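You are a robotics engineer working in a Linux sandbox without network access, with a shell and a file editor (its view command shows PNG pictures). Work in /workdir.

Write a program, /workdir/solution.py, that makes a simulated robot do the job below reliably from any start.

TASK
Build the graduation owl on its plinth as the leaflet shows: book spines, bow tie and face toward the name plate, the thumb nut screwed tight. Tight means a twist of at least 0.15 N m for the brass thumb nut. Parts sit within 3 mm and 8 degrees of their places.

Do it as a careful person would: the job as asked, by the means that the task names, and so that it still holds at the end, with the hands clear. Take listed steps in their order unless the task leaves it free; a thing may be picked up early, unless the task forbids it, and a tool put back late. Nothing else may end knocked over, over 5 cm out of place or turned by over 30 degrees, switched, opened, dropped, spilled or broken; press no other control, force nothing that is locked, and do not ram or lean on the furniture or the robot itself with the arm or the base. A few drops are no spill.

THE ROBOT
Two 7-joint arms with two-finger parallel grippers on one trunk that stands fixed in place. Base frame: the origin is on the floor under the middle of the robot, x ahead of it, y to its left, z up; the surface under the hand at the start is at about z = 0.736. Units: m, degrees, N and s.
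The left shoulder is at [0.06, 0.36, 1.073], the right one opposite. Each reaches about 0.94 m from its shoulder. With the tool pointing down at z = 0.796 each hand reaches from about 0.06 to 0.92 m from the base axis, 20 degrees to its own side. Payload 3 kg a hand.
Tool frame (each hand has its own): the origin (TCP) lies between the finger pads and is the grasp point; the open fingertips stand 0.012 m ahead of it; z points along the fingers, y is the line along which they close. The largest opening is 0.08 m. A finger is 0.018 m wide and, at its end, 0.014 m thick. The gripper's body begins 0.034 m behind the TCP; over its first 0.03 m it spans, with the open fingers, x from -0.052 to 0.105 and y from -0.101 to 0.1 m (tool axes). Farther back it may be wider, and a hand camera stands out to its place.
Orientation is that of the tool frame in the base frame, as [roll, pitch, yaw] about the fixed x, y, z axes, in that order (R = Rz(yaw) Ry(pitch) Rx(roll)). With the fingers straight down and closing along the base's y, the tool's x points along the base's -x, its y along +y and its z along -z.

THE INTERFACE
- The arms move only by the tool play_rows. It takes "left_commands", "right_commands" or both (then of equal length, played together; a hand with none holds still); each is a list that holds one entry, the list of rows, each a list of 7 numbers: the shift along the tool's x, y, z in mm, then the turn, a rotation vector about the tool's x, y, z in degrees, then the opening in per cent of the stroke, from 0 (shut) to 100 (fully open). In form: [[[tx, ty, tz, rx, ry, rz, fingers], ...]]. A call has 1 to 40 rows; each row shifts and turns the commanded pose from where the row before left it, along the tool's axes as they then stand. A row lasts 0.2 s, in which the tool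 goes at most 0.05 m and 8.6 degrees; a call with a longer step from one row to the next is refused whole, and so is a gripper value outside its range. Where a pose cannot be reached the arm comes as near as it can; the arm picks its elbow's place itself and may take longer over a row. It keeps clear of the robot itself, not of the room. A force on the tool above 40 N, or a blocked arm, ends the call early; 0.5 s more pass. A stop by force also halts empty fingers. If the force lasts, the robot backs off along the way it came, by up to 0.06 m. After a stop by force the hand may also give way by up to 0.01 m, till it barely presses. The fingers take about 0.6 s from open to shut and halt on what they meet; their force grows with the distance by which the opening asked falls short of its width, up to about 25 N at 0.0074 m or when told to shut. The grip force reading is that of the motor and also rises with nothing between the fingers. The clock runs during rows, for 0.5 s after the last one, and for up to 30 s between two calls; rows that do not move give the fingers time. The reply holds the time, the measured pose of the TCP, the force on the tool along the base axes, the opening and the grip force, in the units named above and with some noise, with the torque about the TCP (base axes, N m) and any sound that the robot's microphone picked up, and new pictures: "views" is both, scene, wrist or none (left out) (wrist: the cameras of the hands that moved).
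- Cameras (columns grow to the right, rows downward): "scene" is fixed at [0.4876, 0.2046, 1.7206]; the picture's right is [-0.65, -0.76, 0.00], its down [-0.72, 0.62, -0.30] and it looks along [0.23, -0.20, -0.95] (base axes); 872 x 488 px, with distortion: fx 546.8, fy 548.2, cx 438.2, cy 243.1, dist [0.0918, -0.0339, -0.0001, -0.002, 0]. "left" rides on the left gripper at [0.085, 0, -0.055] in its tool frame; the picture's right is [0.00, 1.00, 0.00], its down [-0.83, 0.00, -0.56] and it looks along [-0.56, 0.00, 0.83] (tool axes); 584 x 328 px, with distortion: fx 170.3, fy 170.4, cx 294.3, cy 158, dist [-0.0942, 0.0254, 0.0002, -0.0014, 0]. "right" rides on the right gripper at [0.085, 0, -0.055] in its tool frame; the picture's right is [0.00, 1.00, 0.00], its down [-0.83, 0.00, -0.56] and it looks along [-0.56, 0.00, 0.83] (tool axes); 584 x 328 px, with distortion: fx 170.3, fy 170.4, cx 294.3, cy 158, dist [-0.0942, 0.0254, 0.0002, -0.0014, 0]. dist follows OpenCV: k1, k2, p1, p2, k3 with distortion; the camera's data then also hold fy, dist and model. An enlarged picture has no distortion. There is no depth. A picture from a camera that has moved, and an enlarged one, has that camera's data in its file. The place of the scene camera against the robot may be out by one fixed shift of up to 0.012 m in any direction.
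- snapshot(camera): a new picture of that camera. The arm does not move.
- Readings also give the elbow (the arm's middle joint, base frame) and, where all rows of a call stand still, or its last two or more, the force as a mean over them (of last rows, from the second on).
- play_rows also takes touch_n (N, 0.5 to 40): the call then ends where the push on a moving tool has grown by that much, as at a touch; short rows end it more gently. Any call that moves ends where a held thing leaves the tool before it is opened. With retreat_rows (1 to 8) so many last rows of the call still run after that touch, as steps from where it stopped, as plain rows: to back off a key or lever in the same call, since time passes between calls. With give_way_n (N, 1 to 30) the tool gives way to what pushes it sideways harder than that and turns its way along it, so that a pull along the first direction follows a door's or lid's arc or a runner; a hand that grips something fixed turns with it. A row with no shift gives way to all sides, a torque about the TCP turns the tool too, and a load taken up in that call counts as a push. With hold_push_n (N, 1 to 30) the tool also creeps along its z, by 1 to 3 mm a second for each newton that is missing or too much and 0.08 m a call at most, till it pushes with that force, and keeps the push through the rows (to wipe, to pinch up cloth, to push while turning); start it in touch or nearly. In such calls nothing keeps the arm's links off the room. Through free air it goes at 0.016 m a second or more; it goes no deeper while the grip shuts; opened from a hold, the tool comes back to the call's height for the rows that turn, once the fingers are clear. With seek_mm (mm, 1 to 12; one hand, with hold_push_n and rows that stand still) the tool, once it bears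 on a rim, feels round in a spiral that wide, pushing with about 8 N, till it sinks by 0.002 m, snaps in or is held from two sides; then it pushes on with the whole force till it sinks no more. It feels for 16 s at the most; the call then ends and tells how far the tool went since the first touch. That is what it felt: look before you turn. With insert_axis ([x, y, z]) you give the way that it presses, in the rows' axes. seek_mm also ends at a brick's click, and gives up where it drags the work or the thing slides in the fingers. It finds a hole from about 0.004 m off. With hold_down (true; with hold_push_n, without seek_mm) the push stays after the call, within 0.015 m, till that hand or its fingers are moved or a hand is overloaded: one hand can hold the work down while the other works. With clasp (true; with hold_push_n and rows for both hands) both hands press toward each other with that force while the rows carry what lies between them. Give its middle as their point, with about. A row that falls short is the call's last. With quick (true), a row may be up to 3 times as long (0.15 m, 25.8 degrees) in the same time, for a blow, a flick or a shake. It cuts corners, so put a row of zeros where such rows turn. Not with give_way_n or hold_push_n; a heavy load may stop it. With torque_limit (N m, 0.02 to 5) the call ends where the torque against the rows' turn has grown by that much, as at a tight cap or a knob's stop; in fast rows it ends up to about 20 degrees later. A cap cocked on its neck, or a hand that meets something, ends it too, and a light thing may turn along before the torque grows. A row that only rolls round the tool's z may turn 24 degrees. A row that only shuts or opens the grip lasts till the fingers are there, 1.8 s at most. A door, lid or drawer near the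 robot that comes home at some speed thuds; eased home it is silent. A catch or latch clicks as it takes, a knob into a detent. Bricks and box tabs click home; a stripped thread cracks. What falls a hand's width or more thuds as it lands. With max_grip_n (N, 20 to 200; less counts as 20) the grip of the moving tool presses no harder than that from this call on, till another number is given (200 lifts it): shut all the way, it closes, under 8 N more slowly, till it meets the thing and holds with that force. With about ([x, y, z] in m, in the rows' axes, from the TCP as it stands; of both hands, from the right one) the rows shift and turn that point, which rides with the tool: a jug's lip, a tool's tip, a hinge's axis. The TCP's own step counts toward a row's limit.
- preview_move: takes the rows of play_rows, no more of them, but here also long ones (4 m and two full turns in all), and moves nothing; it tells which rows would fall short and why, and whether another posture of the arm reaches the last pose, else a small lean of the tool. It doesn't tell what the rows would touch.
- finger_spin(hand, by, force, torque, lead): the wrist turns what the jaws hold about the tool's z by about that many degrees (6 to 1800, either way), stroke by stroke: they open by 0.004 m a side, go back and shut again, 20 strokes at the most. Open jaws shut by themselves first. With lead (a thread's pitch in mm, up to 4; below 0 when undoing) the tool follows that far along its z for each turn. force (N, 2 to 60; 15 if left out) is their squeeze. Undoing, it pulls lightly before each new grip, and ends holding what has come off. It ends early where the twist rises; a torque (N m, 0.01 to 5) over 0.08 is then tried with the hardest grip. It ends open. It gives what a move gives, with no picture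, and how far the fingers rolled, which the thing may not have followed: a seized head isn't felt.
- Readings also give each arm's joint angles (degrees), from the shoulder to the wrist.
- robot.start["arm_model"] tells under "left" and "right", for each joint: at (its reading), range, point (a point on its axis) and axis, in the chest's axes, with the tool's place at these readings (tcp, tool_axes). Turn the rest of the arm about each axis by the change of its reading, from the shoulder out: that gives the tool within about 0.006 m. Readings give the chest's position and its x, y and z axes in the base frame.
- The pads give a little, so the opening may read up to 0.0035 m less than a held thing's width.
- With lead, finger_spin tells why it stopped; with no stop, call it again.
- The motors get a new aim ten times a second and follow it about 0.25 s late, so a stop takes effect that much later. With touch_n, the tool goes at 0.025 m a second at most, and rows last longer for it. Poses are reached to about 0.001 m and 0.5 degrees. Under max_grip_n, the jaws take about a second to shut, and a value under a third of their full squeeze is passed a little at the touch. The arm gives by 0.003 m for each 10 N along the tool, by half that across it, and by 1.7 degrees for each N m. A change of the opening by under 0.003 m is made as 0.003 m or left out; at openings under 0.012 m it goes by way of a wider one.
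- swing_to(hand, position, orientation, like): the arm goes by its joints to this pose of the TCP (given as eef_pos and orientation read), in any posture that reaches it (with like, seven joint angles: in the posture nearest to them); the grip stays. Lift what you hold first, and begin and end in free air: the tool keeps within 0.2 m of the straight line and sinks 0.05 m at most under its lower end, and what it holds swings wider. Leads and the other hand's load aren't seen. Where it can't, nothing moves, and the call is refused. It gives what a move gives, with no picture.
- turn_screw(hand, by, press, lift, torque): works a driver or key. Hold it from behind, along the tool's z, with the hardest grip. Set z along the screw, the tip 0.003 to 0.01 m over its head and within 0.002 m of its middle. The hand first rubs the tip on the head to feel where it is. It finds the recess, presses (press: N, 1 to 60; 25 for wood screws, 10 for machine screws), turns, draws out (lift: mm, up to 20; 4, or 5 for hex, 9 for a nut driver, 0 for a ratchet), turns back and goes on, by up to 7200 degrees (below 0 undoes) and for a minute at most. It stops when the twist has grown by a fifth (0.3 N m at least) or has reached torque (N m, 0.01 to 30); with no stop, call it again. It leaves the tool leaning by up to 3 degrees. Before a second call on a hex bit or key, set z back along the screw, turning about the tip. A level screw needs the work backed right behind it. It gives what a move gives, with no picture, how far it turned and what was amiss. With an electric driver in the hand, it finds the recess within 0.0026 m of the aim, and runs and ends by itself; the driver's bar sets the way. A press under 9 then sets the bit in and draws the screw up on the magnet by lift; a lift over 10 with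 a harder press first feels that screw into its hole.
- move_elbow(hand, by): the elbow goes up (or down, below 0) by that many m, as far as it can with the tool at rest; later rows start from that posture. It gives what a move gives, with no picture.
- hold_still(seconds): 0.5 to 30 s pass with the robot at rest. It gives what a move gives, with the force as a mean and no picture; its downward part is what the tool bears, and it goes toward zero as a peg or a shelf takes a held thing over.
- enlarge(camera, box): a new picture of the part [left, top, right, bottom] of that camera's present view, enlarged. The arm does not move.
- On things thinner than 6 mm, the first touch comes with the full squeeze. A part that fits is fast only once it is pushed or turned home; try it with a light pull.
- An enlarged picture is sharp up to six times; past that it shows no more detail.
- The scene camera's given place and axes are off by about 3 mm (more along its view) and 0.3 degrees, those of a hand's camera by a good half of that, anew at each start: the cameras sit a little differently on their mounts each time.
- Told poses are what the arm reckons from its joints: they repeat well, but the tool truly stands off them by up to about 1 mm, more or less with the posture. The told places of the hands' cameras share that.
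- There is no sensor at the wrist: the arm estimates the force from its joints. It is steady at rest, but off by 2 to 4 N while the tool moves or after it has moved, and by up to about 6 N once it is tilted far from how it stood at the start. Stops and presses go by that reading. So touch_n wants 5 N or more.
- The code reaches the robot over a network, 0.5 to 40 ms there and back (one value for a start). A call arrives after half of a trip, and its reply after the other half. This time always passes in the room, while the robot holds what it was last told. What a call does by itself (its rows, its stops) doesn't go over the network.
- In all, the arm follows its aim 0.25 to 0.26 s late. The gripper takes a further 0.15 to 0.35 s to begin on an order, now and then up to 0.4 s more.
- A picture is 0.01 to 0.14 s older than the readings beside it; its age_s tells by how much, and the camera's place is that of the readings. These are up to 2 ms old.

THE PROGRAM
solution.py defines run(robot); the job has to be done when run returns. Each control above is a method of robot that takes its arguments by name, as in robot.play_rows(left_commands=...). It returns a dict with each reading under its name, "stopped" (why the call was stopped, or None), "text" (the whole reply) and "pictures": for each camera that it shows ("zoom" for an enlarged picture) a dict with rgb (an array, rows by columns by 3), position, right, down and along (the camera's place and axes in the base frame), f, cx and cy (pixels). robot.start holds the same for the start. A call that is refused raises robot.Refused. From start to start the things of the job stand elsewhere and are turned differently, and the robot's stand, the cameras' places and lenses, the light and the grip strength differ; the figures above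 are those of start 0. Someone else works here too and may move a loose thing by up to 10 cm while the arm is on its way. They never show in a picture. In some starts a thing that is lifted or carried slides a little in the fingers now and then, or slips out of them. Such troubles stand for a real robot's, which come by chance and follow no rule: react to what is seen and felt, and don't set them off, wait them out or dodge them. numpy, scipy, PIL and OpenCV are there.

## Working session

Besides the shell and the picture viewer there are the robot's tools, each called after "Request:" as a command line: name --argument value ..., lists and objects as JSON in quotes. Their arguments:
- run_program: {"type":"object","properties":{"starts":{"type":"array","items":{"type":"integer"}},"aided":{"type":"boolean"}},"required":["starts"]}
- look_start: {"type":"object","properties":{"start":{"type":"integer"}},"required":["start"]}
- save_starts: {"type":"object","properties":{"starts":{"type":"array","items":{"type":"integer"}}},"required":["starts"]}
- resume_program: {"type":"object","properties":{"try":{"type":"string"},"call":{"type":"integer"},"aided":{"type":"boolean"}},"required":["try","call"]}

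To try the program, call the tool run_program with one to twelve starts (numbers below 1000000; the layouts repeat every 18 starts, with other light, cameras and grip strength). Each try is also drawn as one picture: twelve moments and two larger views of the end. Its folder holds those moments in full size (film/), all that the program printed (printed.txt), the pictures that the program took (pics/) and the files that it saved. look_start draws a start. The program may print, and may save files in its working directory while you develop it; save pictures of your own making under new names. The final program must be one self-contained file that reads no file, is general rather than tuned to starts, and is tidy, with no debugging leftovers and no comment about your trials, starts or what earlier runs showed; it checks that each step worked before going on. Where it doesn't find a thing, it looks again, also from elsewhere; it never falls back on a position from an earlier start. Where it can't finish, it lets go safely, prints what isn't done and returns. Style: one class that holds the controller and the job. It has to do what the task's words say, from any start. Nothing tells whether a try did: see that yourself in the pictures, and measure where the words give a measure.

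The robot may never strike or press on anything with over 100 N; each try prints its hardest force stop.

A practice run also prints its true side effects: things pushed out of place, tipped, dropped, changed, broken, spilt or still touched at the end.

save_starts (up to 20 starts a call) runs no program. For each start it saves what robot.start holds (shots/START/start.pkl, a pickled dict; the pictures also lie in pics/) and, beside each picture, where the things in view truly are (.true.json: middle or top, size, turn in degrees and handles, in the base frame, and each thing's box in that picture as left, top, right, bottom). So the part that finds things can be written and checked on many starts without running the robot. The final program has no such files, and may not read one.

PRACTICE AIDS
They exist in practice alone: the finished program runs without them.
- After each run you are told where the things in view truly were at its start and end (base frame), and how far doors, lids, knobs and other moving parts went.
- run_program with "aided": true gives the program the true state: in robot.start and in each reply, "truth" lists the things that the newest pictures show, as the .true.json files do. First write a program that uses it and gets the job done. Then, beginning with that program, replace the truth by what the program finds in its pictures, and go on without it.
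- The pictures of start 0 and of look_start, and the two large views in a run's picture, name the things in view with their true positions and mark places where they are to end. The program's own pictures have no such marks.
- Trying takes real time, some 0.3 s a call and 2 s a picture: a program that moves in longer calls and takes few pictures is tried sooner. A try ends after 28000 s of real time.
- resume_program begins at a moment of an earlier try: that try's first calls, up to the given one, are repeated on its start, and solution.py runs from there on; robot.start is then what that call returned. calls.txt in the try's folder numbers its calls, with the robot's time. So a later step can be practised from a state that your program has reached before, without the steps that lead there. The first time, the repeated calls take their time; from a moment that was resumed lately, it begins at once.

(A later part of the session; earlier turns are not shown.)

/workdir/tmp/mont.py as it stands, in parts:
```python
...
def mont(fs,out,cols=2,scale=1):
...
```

```bash
cd /workdir && ls && cat lib.py && cat solution.py && ls runs tmp
```

```text
__pycache__
lib.py
pics
runs
shots
solution.py
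start0
tmp
import numpy as np, time, cv2, pickle
from scipy.spatial.transform import Rotation as Rot
np.set_printoptions(precision=4,suppress=True,linewidth=160)
def pose(p=(0,0,0),R=np.eye(3)):
    T=np.eye(4);T[:3,:3]=R;T[:3,3]=p;return T
def rz(a): return Rot.from_euler('z',a,degrees=True).as_matrix()
def ry(a): return Rot.from_euler('y',a,degrees=True).as_matrix()
def rx(a): return Rot.from_euler('x',a,degrees=True).as_matrix()
DOWN=np.diag([-1.,1,-1])
def down(yaw=0,tilt=0): return rz(yaw)@DOWN@ry(-tilt)
class Dev:
    def __init__(s,robot):
        s.r=robot; s.last=robot.start; s.log=[]
    def tool(s,h): return pose(s.last[h+'_eef_pos'],Rot.from_euler('xyz',s.last[h+'_orientation'],degrees=True).as_matrix())
    def call(s,name,**k):
        t=time.time(); r=getattr(s.r,name)(**k)
        if 'left_eef_pos' in r: s.last=r
        s.dt=time.time()-t
        return r
    def brief(s,h):
        r=s.last
        extra=[l for l in r['text'].split('\n') if not l.startswith(('left_','right_','chest','t:')) and 'joints allow' not in l]
        print(f"  t={r['t']} real {s.dt:.1f}",h,r[h+'_eef_pos'],r[h+'_orientation'],'F',r[h+'_ft_force'],'M',r[h+'_wrist_torque'],'op',r[h+'_opening'],r[h+'_gripper_force'],r[h+'_joint angles'],r['stopped'],extra,flush=True)
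    def move(s,h,p,R=None,g=100,step=0.04,astep=8,hold=0,**k):
        T=s.tool(h); R=T[:3,:3] if R is None else R
        rv=Rot.from_matrix(T[:3,:3].T@R).as_rotvec(degrees=True); d=np.array(p)-T[:3,3]
        n=max(1,int(np.ceil(max(np.linalg.norm(d)/step,np.linalg.norm(rv)/astep))))
        rows=[];Rc=T[:3,:3]
        for i in range(n):
            rows.append([*(Rc.T@d/n*1000),*(rv/n),g]);Rc=Rc@Rot.from_rotvec(rv/n,degrees=True).as_matrix()
        rows+=[[0,0,0,0,0,0,g]]*hold
        for i in range(0,len(rows),40):
            r=s.call('play_rows',**{h+'_commands':[[[float(x) for x in q] for q in rows[i:i+40]]]},**k)
            if r['stopped']: break
        print('move',np.array(p),end='');s.brief(h);return r
    def tr(s,*names):
        r=s.r.snapshot(camera='left');T=things(r)
        for n in names: print('   TRUE',T.get(n))
        return T
    def fine(s,h,p,R,g,n=2):
        for i in range(n): s.move(h,p,R,g)
    def grip(s,h,g,**k):
        r=s.call('play_rows',**{h+'_commands':[[[0,0,0,0,0,0,g]]*2]},**k);print('grip',g,end='');s.brief(h);return r
    def snap(s,c):
        r=s.call('snapshot',camera=c); p=r['pictures'][c]; s.log.append((c,s.tool(c) if c!='scene' else None,p)); return p
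    def zoom(s,c,X,w,p=None):
        p=p or s.snap(c)
        u,v=project(p,np.array([X]))[0]; H,W=p['rgb'].shape[:2]; h=w*H/W
        u=np.clip(u,w/2,W-w/2);v=np.clip(v,h/2,H-h/2)
        box=[int(u-w/2),int(v-h/2),int(u+w/2),int(v+h/2)]
        z=s.call('enlarge',camera=c,box=box)['pictures']['zoom']
        print('zoom',c,box,z['f'],z['cx'],z['cy'],f'real {s.dt:.1f}')
        s.log.append((c,s.tool(c) if c!='scene' else None,z)); return z
    def save(s): pickle.dump(s.log,open('log.pkl','wb'))
def project(p,X):
    Y=(X-np.array(p['position']))@np.array([p['right'],p['down'],p['along']]).T
    x,y=Y[:,0]/Y[:,2],Y[:,1]/Y[:,2]
    if 'dist' in p:
        k1,k2,p1,p2,k3=p['dist'];r2=x*x+y*y;k=1+k1*r2+k2*r2**2+k3*r2**3
        x,y=x*k+2*p1*x*y+p2*(r2+2*x*x),y*k+p1*(r2+2*y*y)+2*p2*x*y
    return np.c_[p['f']*x+p['cx'],p.get('fy',p['f'])*y+p['cy']]
CAMP=np.array([0.085,0,-0.055]);CAMA=np.array([-0.5628,0,0.8266])
def lookpose(X,R,dist): return np.array(X)-R@(CAMP+CAMA*dist)
def things(r):
    T={}
    for t in r['truth']:
        n=t['name']
        while n in T: n+='2'
        T[n]=t
    return T
import sys,io,contextlib; sys.path.insert(0,'/workdir')
from lib import *
def run(robot):
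  with contextlib.redirect_stdout(open('log.txt','w')):
    d=Dev(robot); out={'views':[],'truth':{},'fingers':[],'stand':[]}
    def note(r):
        for t in r['truth']: out['truth'][(t['name'],tuple(t['centre']))]=dict(t,t=d.last['t'])
    note(robot.start)
    def view(h):
        r=d.call('snapshot',camera=h);note(r);full=r['pictures'][h];tiles=[]
        for y in (0,112):
            for x in (0,182,364):
                r=d.call('enlarge',camera=h,box=[x,y,x+220,y+124]);note(r);tiles.append(r['pictures']['zoom'])
        out['views'].append((h,d.tool(h),d.last[h+'_opening'],full,tiles))
        st=[t for t in out['truth'].values() if t['name']=='wing stand']
        if st: out['stand'].append((h,d.tool(h),d.zoom(h,st[-1]['centre'],130,full)))
        w=int(90+d.last[h+'_opening']*1900)
        out['fingers'].append((h,d.tool(h),d.last[h+'_opening'],d.zoom(h,d.tool(h)[:3,3],w,full)))
    d.move('left',[0.56,0.42,1.03],down(0));d.move('right',[0.56,-0.32,1.03],down(0))
    view('left');view('right')
    d.move('left',[0.68,0.18,1.03],down(0),g=50);view('left')
    d.move('left',[0.56,0.42,1.03],down(0))
    d.move('right',[0.68,-0.08,1.03],down(0),g=25);view('right')
    pickle.dump(out,open('survey.pkl','wb'))
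runs:
002_start2
003_start2
004_start9
005_start9
006_start9
007_start9
009_start0
009_start1
009_start2
009_start3
009_start4
009_start5

tmp:
a.jpg
b.jpg
c.jpg
exp_phys.py
m0.jpg
m1.jpg
m2.jpg
mont.py
r2.py
rect.py
short.sh
tr.py
```

```bash
cd /workdir && cat tmp/mont.py tmp/rect.py tmp/r2.py tmp/tr.py tmp/short.sh; ls runs/009_start0; cat shots/0/pics/*scene*.true.json | head -60
```

```text
import sys,cv2,numpy as np,os
def mont(fs,out,cols=2,scale=1):
    ims=[]
    for f in fs:
        im=cv2.imread(f) if isinstance(f,str) else f.copy()
        if scale!=1: im=cv2.resize(im,None,fx=scale,fy=scale,interpolation=cv2.INTER_AREA if scale<1 else cv2.INTER_CUBIC)
        if isinstance(f,str): cv2.putText(im,os.path.basename(f)[:-4],(4,14),0,.5,(0,255,255),1)
        ims.append(im)
    h=max(i.shape[0] for i in ims);w=max(i.shape[1] for i in ims)
    rows=(len(ims)+cols-1)//cols
    o=np.zeros((rows*h,cols*w,3),np.uint8)
    for k,im in enumerate(ims): o[k//cols*h:k//cols*h+im.shape[0],k%cols*w:k%cols*w+im.shape[1]]=im
    cv2.imwrite(out,o,[1,92] if out.endswith('jpg') else [])
if __name__=='__main__': mont(sys.argv[4:],sys.argv[1],int(sys.argv[2]),float(sys.argv[3]))
import sys; sys.path[:0]=['/workdir','/workdir/tmp']
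from lib import *
from mont import mont
def rect(p,T,o,a,b,ra,rb,s=10,grid=5,gain=1.0):
    """plane o + u a + v b (mm, in frame T)"""
    u=np.arange(ra[0],ra[1],1/s);v=np.arange(rb[1],rb[0],-1/s)
    U,V=np.meshgrid(u,v)
    X=(np.array(o)+U[...,None]*np.array(a)+V[...,None]*np.array(b)).reshape(-1,3)/1000
    q=project(p,X@T[:3,:3].T+T[:3,3]).reshape(*U.shape,2).astype(np.float32)
    im=cv2.remap(p['rgb'][...,::-1],q,None,cv2.INTER_CUBIC)
    im=(255*(im/255.)**(1/gain)).astype(np.uint8)
    ov=im.copy()
    for g in range(int(np.ceil(ra[0]/grid))*grid,ra[1],grid):
        x=int(round((g-ra[0])*s));cv2.line(ov,(x,0),(x,9999),(0,255,0),1)
    for g in range(int(np.ceil(rb[0]/grid))*grid,rb[1],grid):
        y=int(round((rb[1]-g)*s));cv2.line(ov,(0,y),(9999,y),(0,255,0),1)
    im=cv2.addWeighted(im,.75,ov,.25,0)
    for g in range(int(np.ceil(ra[0]/grid))*grid,ra[1],grid): cv2.putText(im,str(g),(int((g-ra[0])*s)+1,10),0,.35,(0,255,255),1)
    for g in range(int(np.ceil(rb[0]/grid))*grid,rb[1],grid): cv2.putText(im,str(g),(1,int((rb[1]-g)*s)-1),0,.35,(0,255,255),1)
    return im
if __name__=='__main__':
    L=pickle.load(open('runs/003_start2/log.pkl','rb'))
    P=[l[2] for l in L]
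    T1=pose([0.5609, 0.0001, 0.9507],Rot.from_euler('xyz',[-149.3, 0.2, 172.5],degrees=True).as_matrix())
    T2=pose([0.5586, 0.0001, 0.9497],Rot.from_euler('xyz',[-180.0, 30.7, 82.1],degrees=True).as_matrix())
    a=rect(P[3],T1,(0,0,0),(1,0,0),(0,0,-1),(-80,130),(-30,220),4,10,1.8)
    b=rect(P[5],T2,(0,0,0),(0,1,0),(0,0,-1),(-120,120),(-30,220),4,10,1.8)
    cv2.imwrite('tmp/a.jpg',np.hstack([a,b]),[1,90])
    print(np.linalg.inv(T1)@np.r_[P[3]['position'],1],np.linalg.inv(T2)@np.r_[P[3]['position'],1])
from rect import *
L=[l for l in pickle.load(open('/workdir/runs/004_start9/log.pkl','rb')) if 'dist' not in l[2]]
P=[l[2] for l in L];Z=0.731
X,Y,Zz=np.eye(3)
def F(x,y,yaw,off=(0,0,0)): return pose([x,y,Z],rz(yaw))@pose(np.array(off)/1000)
W=F(0.669,0.356,24,(7,0,0)); B=F(.666,.517,-21);H=F(.697,.432,-3,(0,3,0));C=F(.616,.169,61,(0,7,0));N=F(.669,-.037,0);TS=F(.669,.067,-96,(-21,0,0));PL=F(.73,.178,-36);M=F(.763,.032,79)
if __name__=='__main__':
  ims=[rect(P[16],W,(0,0,0),Y,Zz,(-24,24),(-6,54),9,gain=1.6),rect(P[18],W,(0,5,0),X,Zz,(-28,20),(-6,54),9,gain=1.6),rect(P[17],W,(0,0,45),X,Y,(-28,20),(-30,30),9,gain=1.6),rect(P[16],W,(-17.5,0,0),Y,Zz,(-24,24),(-6,54),9,gain=1.6),
  rect(P[23],C,(0,0,12),X,Y,(-24,24),(-36,24),9,gain=1.3),rect(P[30],TS,(0,0,0),X,Zz,(-13,59),(0,75),6,gain=1.3),rect(P[45],PL,(0,0,0),Y,Zz,(-12,12),(168,200),17,gain=1.6),rect(P[8],B,(0,0,52),X,Y,(-30,30),(-30,30),7,gain=1.6)]
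  mont(ims,'/workdir/tmp/a.jpg',4)
  ims=[rect(P[5],B,(0,0,0),X,Zz,(-35,35),(-10,65),6,gain=1.6),rect(P[12],H,(0,0,0),Y,Zz,(-38,32),(-12,55),6,gain=1.6),rect(P[10],H,(0,-27,0),X,Zz,(-35,35),(-12,55),6,gain=1.6),rect(P[13],H,(0,0,22),X,Y,(-35,35),(-38,32),6,gain=1.6),
  rect(P[5],B,(0,-26,0),X,Zz,(-35,35),(-10,65),6,gain=1.6),rect(P[31],TS,(0,0,56),X,Y,(-13,59),(-20,20),6,gain=1.6),rect(P[42],PL,(0,-42.5,0),X,Zz,(-60,60),(-20,30),3.6,10,gain=1.6),rect(P[1],F(.554,.433,12),(-42,0,0),Y,Zz,(-35,35),(-10,30),6,gain=1.6)]
  mont(ims,'/workdir/tmp/b.jpg',4)
import json,pickle
def truth(i):
    T={}
    for c in ('scene','left','right'):
        for t in json.load(open(f'/workdir/shots/{i}/pics/000_{c}.true.json'))['things']:
            T[(t['name'],tuple(t['centre']))]=t
    return list(T.values())
if __name__=='__main__':
  names=sorted({t['name'] for i in range(18) for t in truth(i)})
  for n in names:
    if 'box' in n: continue
    print(n)
    for i in range(18):
        for t in truth(i):
            if t['name']==n: print('  ',i,t['centre'],t['size'] if i==0 else '',t['yaw'],t['tilt'],t['foot_top_z'][0], [k for k in t if k not in('name','centre','size','yaw','tilt','foot_top_z','box')] or '')
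sed "s/ real [0-9.]* \(left\|right\)//; s/ M \[[^]]*\]//; s/\(op [0-9.]* [0-9.]*\) \[[^]]*\]/\1/; s/'stops so far[^']*'//; s/ None \[\]//; s/'size': \[[^]]*\], //; s/; the commanded pose now.*got//" "$@" | cut -c1-300
calls.txt
film
film.png
log.txt
pics
printed.txt
solution.py
survey.pkl
{"time_s": 0.0, "things": [{"name": "owl plinth", "centre": [0.615, 0.029, 0.834], "size": [0.11, 0.085, 0.197], "yaw": -21.0, "tilt": 0, "foot_top_z": [0.736, 0.932], "box": [433, 255, 499, 313]}, {"name": "red wooden book", "centre": [0.643, 0.234, 0.744], "size": [0.084, 0.056, 0.016], "yaw": -7.0, "tilt": 0, "foot_top_z": [0.736, 0.752], "box": [340, 326, 370, 366]}, {"name": "green wooden book", "centre": [0.613, 0.331, 0.744], "size": [0.076, 0.054, 0.016], "yaw": 68.0, "tilt": 0, "foot_top_z": [0.736, 0.752], "box": [306, 387, 358, 433]}, {"name": "blue wooden book", "centre": [0.787, 0.116, 0.744], "size": [0.068, 0.052, 0.016], "yaw": 156.0, "tilt": 0, "foot_top_z": [0.736, 0.752], "box": [350, 231, 387, 275]}, {"name": "owl body", "centre": [0.742, 0.219, 0.762], "size": [0.055, 0.055, 0.052], "yaw": 13.0, "tilt": 0, "foot_top_z": [0.736, 0.788], "box": [321, 289, 354, 323]}, {"name": "owl wing", "centre": [0.828, -0.253, 0.759], "size": [0.021, 0.036, 0.047], "yaw": 24.0, "tilt": 0, "foot_top_z": [0.736, 0.782], "box": [492, 103, 508, 124]}, {"name": "owl wing", "centre": [0.802, -0.186, 0.759], "size": [0.021, 0.036, 0.047], "yaw": -113.0, "tilt": 0, "foot_top_z": [0.736, 0.782], "box": [479, 133, 492, 154]}, {"name": "bow tie collar", "centre": [0.608, -0.247, 0.742], "size": [0.028, 0.042, 0.012], "yaw": -14.0, "tilt": 0, "foot_top_z": [0.736, 0.748], "box": [565, 189, 590, 209]}, {"name": "owl head", "centre": [0.806, -0.014, 0.756], "size": [0.056, 0.062, 0.04], "yaw": -18.0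, "tilt": 0, "foot_top_z": [0.736, 0.776], "box": [398, 185, 430, 216]}, {"name": "mortarboard", "centre": [0.838, -0.152, 0.744], "size": [0.056, 0.056, 0.016], "yaw": -77.0, "tilt": 0, "foot_top_z": [0.736, 0.752], "box": [439, 128, 479, 165]}, {"name": "gold tassel", "centre": [0.654, -0.133, 0.772], "size": [0.063, 0.021, 0.032], "yaw": -113.0, "tilt": 0, "foot_top_z": [0.756, 0.788], "box": [502, 206, 535, 222]}, {"name": "brass thumb nut", "centre": [0.727, 0.01, 0.743], "size": [0.025, 0.025, 0.015], "yaw": -4.0, "tilt": 0, "foot_top_z": [0.736, 0.751], "box": [426, 233, 440, 248]}, {"name": "crayon box", "centre": [0.571, -0.331, 0.749], "size": [0.06, 0.04, 0.026], "yaw": -97.0, "tilt": 0, "foot_top_z": [0.736, 0.762], "box": [602, 166, 645, 205]}, {"name": "wing stand", "centre": [0.622, -0.118, 0.765], "size": [0.075, 0.13, 0.058], "yaw": -113.0, "tilt": 0, "foot_top_z": [0.736, 0.794], "box": [491, 201, 554, 277]}, {"name": "raisin box", "centre": [0.564, -0.426, 0.749], "size": [0.06, 0.04, 0.026], "yaw": -94.0, "tilt": 0, "foot_top_z": [0.736, 0.762], "box": [640, 139, 682, 177]}, {"name": "sticker box", "centre": [0.557, -0.521, 0.749], "size": [0.06, 0.04, 0.026], "yaw": -91.0, "tilt": 0, "foot_top_z": [0.736, 0.762], "box": [676, 111, 703, 150]}]}
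```

View /workdir/start0/pics/000_scene.png

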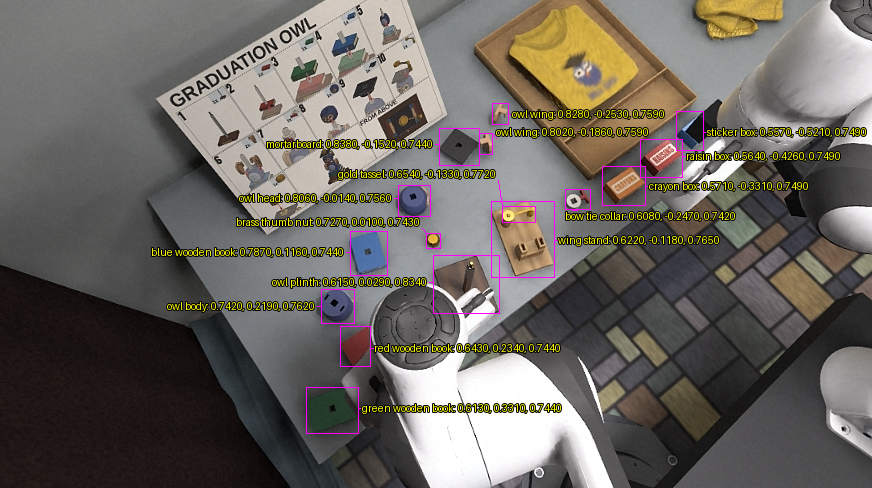

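```bash
cd /workdir && cat > tmp/v1.py <<'E'
from rect import *
import sys
S=pickle.load(open(f'/workdir/runs/009_start{sys.argv[1]}/survey.pkl','rb'))
mont([v[3]['rgb'][...,::-1] for v in S['views']],'/workdir/tmp/a.jpg',2,1.6)
mont([t['rgb'][...,::-1] for t in S['views'][2][4]]+[t['rgb'][...,::-1] for t in S['views'][3][4]],'/workdir/tmp/b.jpg',3,1)
mont([t[3]['rgb'][...,::-1] for t in S['fingers']]+[t[2]['rgb'][...,::-1] for t in S['stand']],'/workdir/tmp/c.jpg',3,1)
for k,t in S['truth'].items(): print(t)
print({k:v for k,v in S['views'][0][3].items() if k!='rgb'})
print({k:v for k,v in S['views'][0][4][0].items() if k!='rgb'})
E
cd tmp && python v1.py 0
```

```text
{'name': 'owl plinth', 'centre': [0.615, 0.029, 0.834], 'size': [0.11, 0.085, 0.197], 'yaw': -21.0, 'tilt': 0, 'foot_top_z': [0.736, 0.932], 't': 9.6}
{'name': 'red wooden book', 'centre': [0.643, 0.234, 0.744], 'size': [0.084, 0.056, 0.016], 'yaw': -7.0, 'tilt': 0, 'foot_top_z': [0.736, 0.752], 't': 9.6}
{'name': 'green wooden book', 'centre': [0.613, 0.331, 0.744], 'size': [0.076, 0.054, 0.016], 'yaw': 68.0, 'tilt': 0, 'foot_top_z': [0.736, 0.752], 't': 9.6}
{'name': 'blue wooden book', 'centre': [0.787, 0.116, 0.744], 'size': [0.068, 0.052, 0.016], 'yaw': 156.0, 'tilt': 0, 'foot_top_z': [0.736, 0.752], 't': 9.6}
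{'name': 'owl body', 'centre': [0.742, 0.219, 0.762], 'size': [0.055, 0.055, 0.052], 'yaw': 13.0, 'tilt': 0, 'foot_top_z': [0.736, 0.788], 't': 9.6}
{'name': 'owl wing', 'centre': [0.828, -0.253, 0.759], 'size': [0.021, 0.036, 0.047], 'yaw': 24.0, 'tilt': 0, 'foot_top_z': [0.736, 0.782], 't': 9.6}
{'name': 'owl wing', 'centre': [0.802, -0.186, 0.759], 'size': [0.021, 0.036, 0.047], 'yaw': -113.0, 'tilt': 0, 'foot_top_z': [0.736, 0.782], 't': 9.6}
{'name': 'bow tie collar', 'centre': [0.608, -0.247, 0.742], 'size': [0.028, 0.042, 0.012], 'yaw': -14.0, 'tilt': 0, 'foot_top_z': [0.736, 0.748], 't': 9.6}
{'name': 'owl head', 'centre': [0.806, -0.014, 0.756], 'size': [0.056, 0.062, 0.04], 'yaw': -18.0, 'tilt': 0, 'foot_top_z': [0.736, 0.776], 't': 9.6}
{'name': 'mortarboard', 'centre': [0.838, -0.152, 0.744], 'size': [0.056, 0.056, 0.016], 'yaw': -77.0, 'tilt': 0, 'foot_top_z': [0.736, 0.752], 't': 9.6}
{'name': 'gold tassel', 'centre': [0.654, -0.133, 0.772], 'size': [0.063, 0.021, 0.032], 'yaw': -113.0, 'tilt': 0, 'foot_top_z': [0.756, 0.788], 't': 9.6}
{'name': 'brass thumb nut', 'centre': [0.727, 0.01, 0.743], 'size': [0.025, 0.025, 0.015], 'yaw': -4.0, 'tilt': 0, 'foot_top_z': [0.736, 0.751], 't': 9.6}
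{'name': 'crayon box', 'centre': [0.571, -0.331, 0.749], 'size': [0.06, 0.04, 0.026], 'yaw': -97.0, 'tilt': 0, 'foot_top_z': [0.736, 0.762], 't': 9.6}
{'name': 'wing stand', 'centre': [0.622, -0.118, 0.765], 'size': [0.075, 0.13, 0.058], 'yaw': -113.0, 'tilt': 0, 'foot_top_z': [0.736, 0.794], 't': 9.6}
{'name': 'raisin box', 'centre': [0.564, -0.426, 0.749], 'size': [0.06, 0.04, 0.026], 'yaw': -94.0, 'tilt': 0, 'foot_top_z': [0.736, 0.762], 't': 5.5}
{'name': 'sticker box', 'centre': [0.557, -0.521, 0.749], 'size': [0.06, 0.04, 0.026], 'yaw': -91.0, 'tilt': 0, 'foot_top_z': [0.736, 0.762], 't': 5.5}
{'name': 'owl leaflet', 'centre': [1.018, 0.018, 0.868], 'size': [0.42, 0.193, 0.265], 'yaw': -94.0, 'tilt': 0, 'foot_top_z': [0.736, 1.001], 't': 9.6}
{'position': array([0.4737, 0.4207, 1.0846]), 'right': array([ 0.001 ,  1.    , -0.0003]), 'down': array([ 0.8261, -0.0006,  0.5634]), 'along': array([ 0.5634, -0.0008, -0.8261]), 'f': 170.3, 'cx': 294.3, 'cy': 158.0, 'fy': 170.4, 'dist': array([-0.0942,  0.0254,  0.0002, -0.0014,  0.    ]), 'model': 'radial', 'age_s': 0.054}
{'position': array([0.4738, 0.4206, 1.0846]), 'right': array([ 0.001 ,  1.    , -0.0004]), 'down': array([ 0.8262, -0.0006,  0.5633]), 'along': array([ 0.5633, -0.0008, -0.8262]), 'f': 408.0, 'cx': 747.0, 'cy': 410.4, 'age_s': 0.041}
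```

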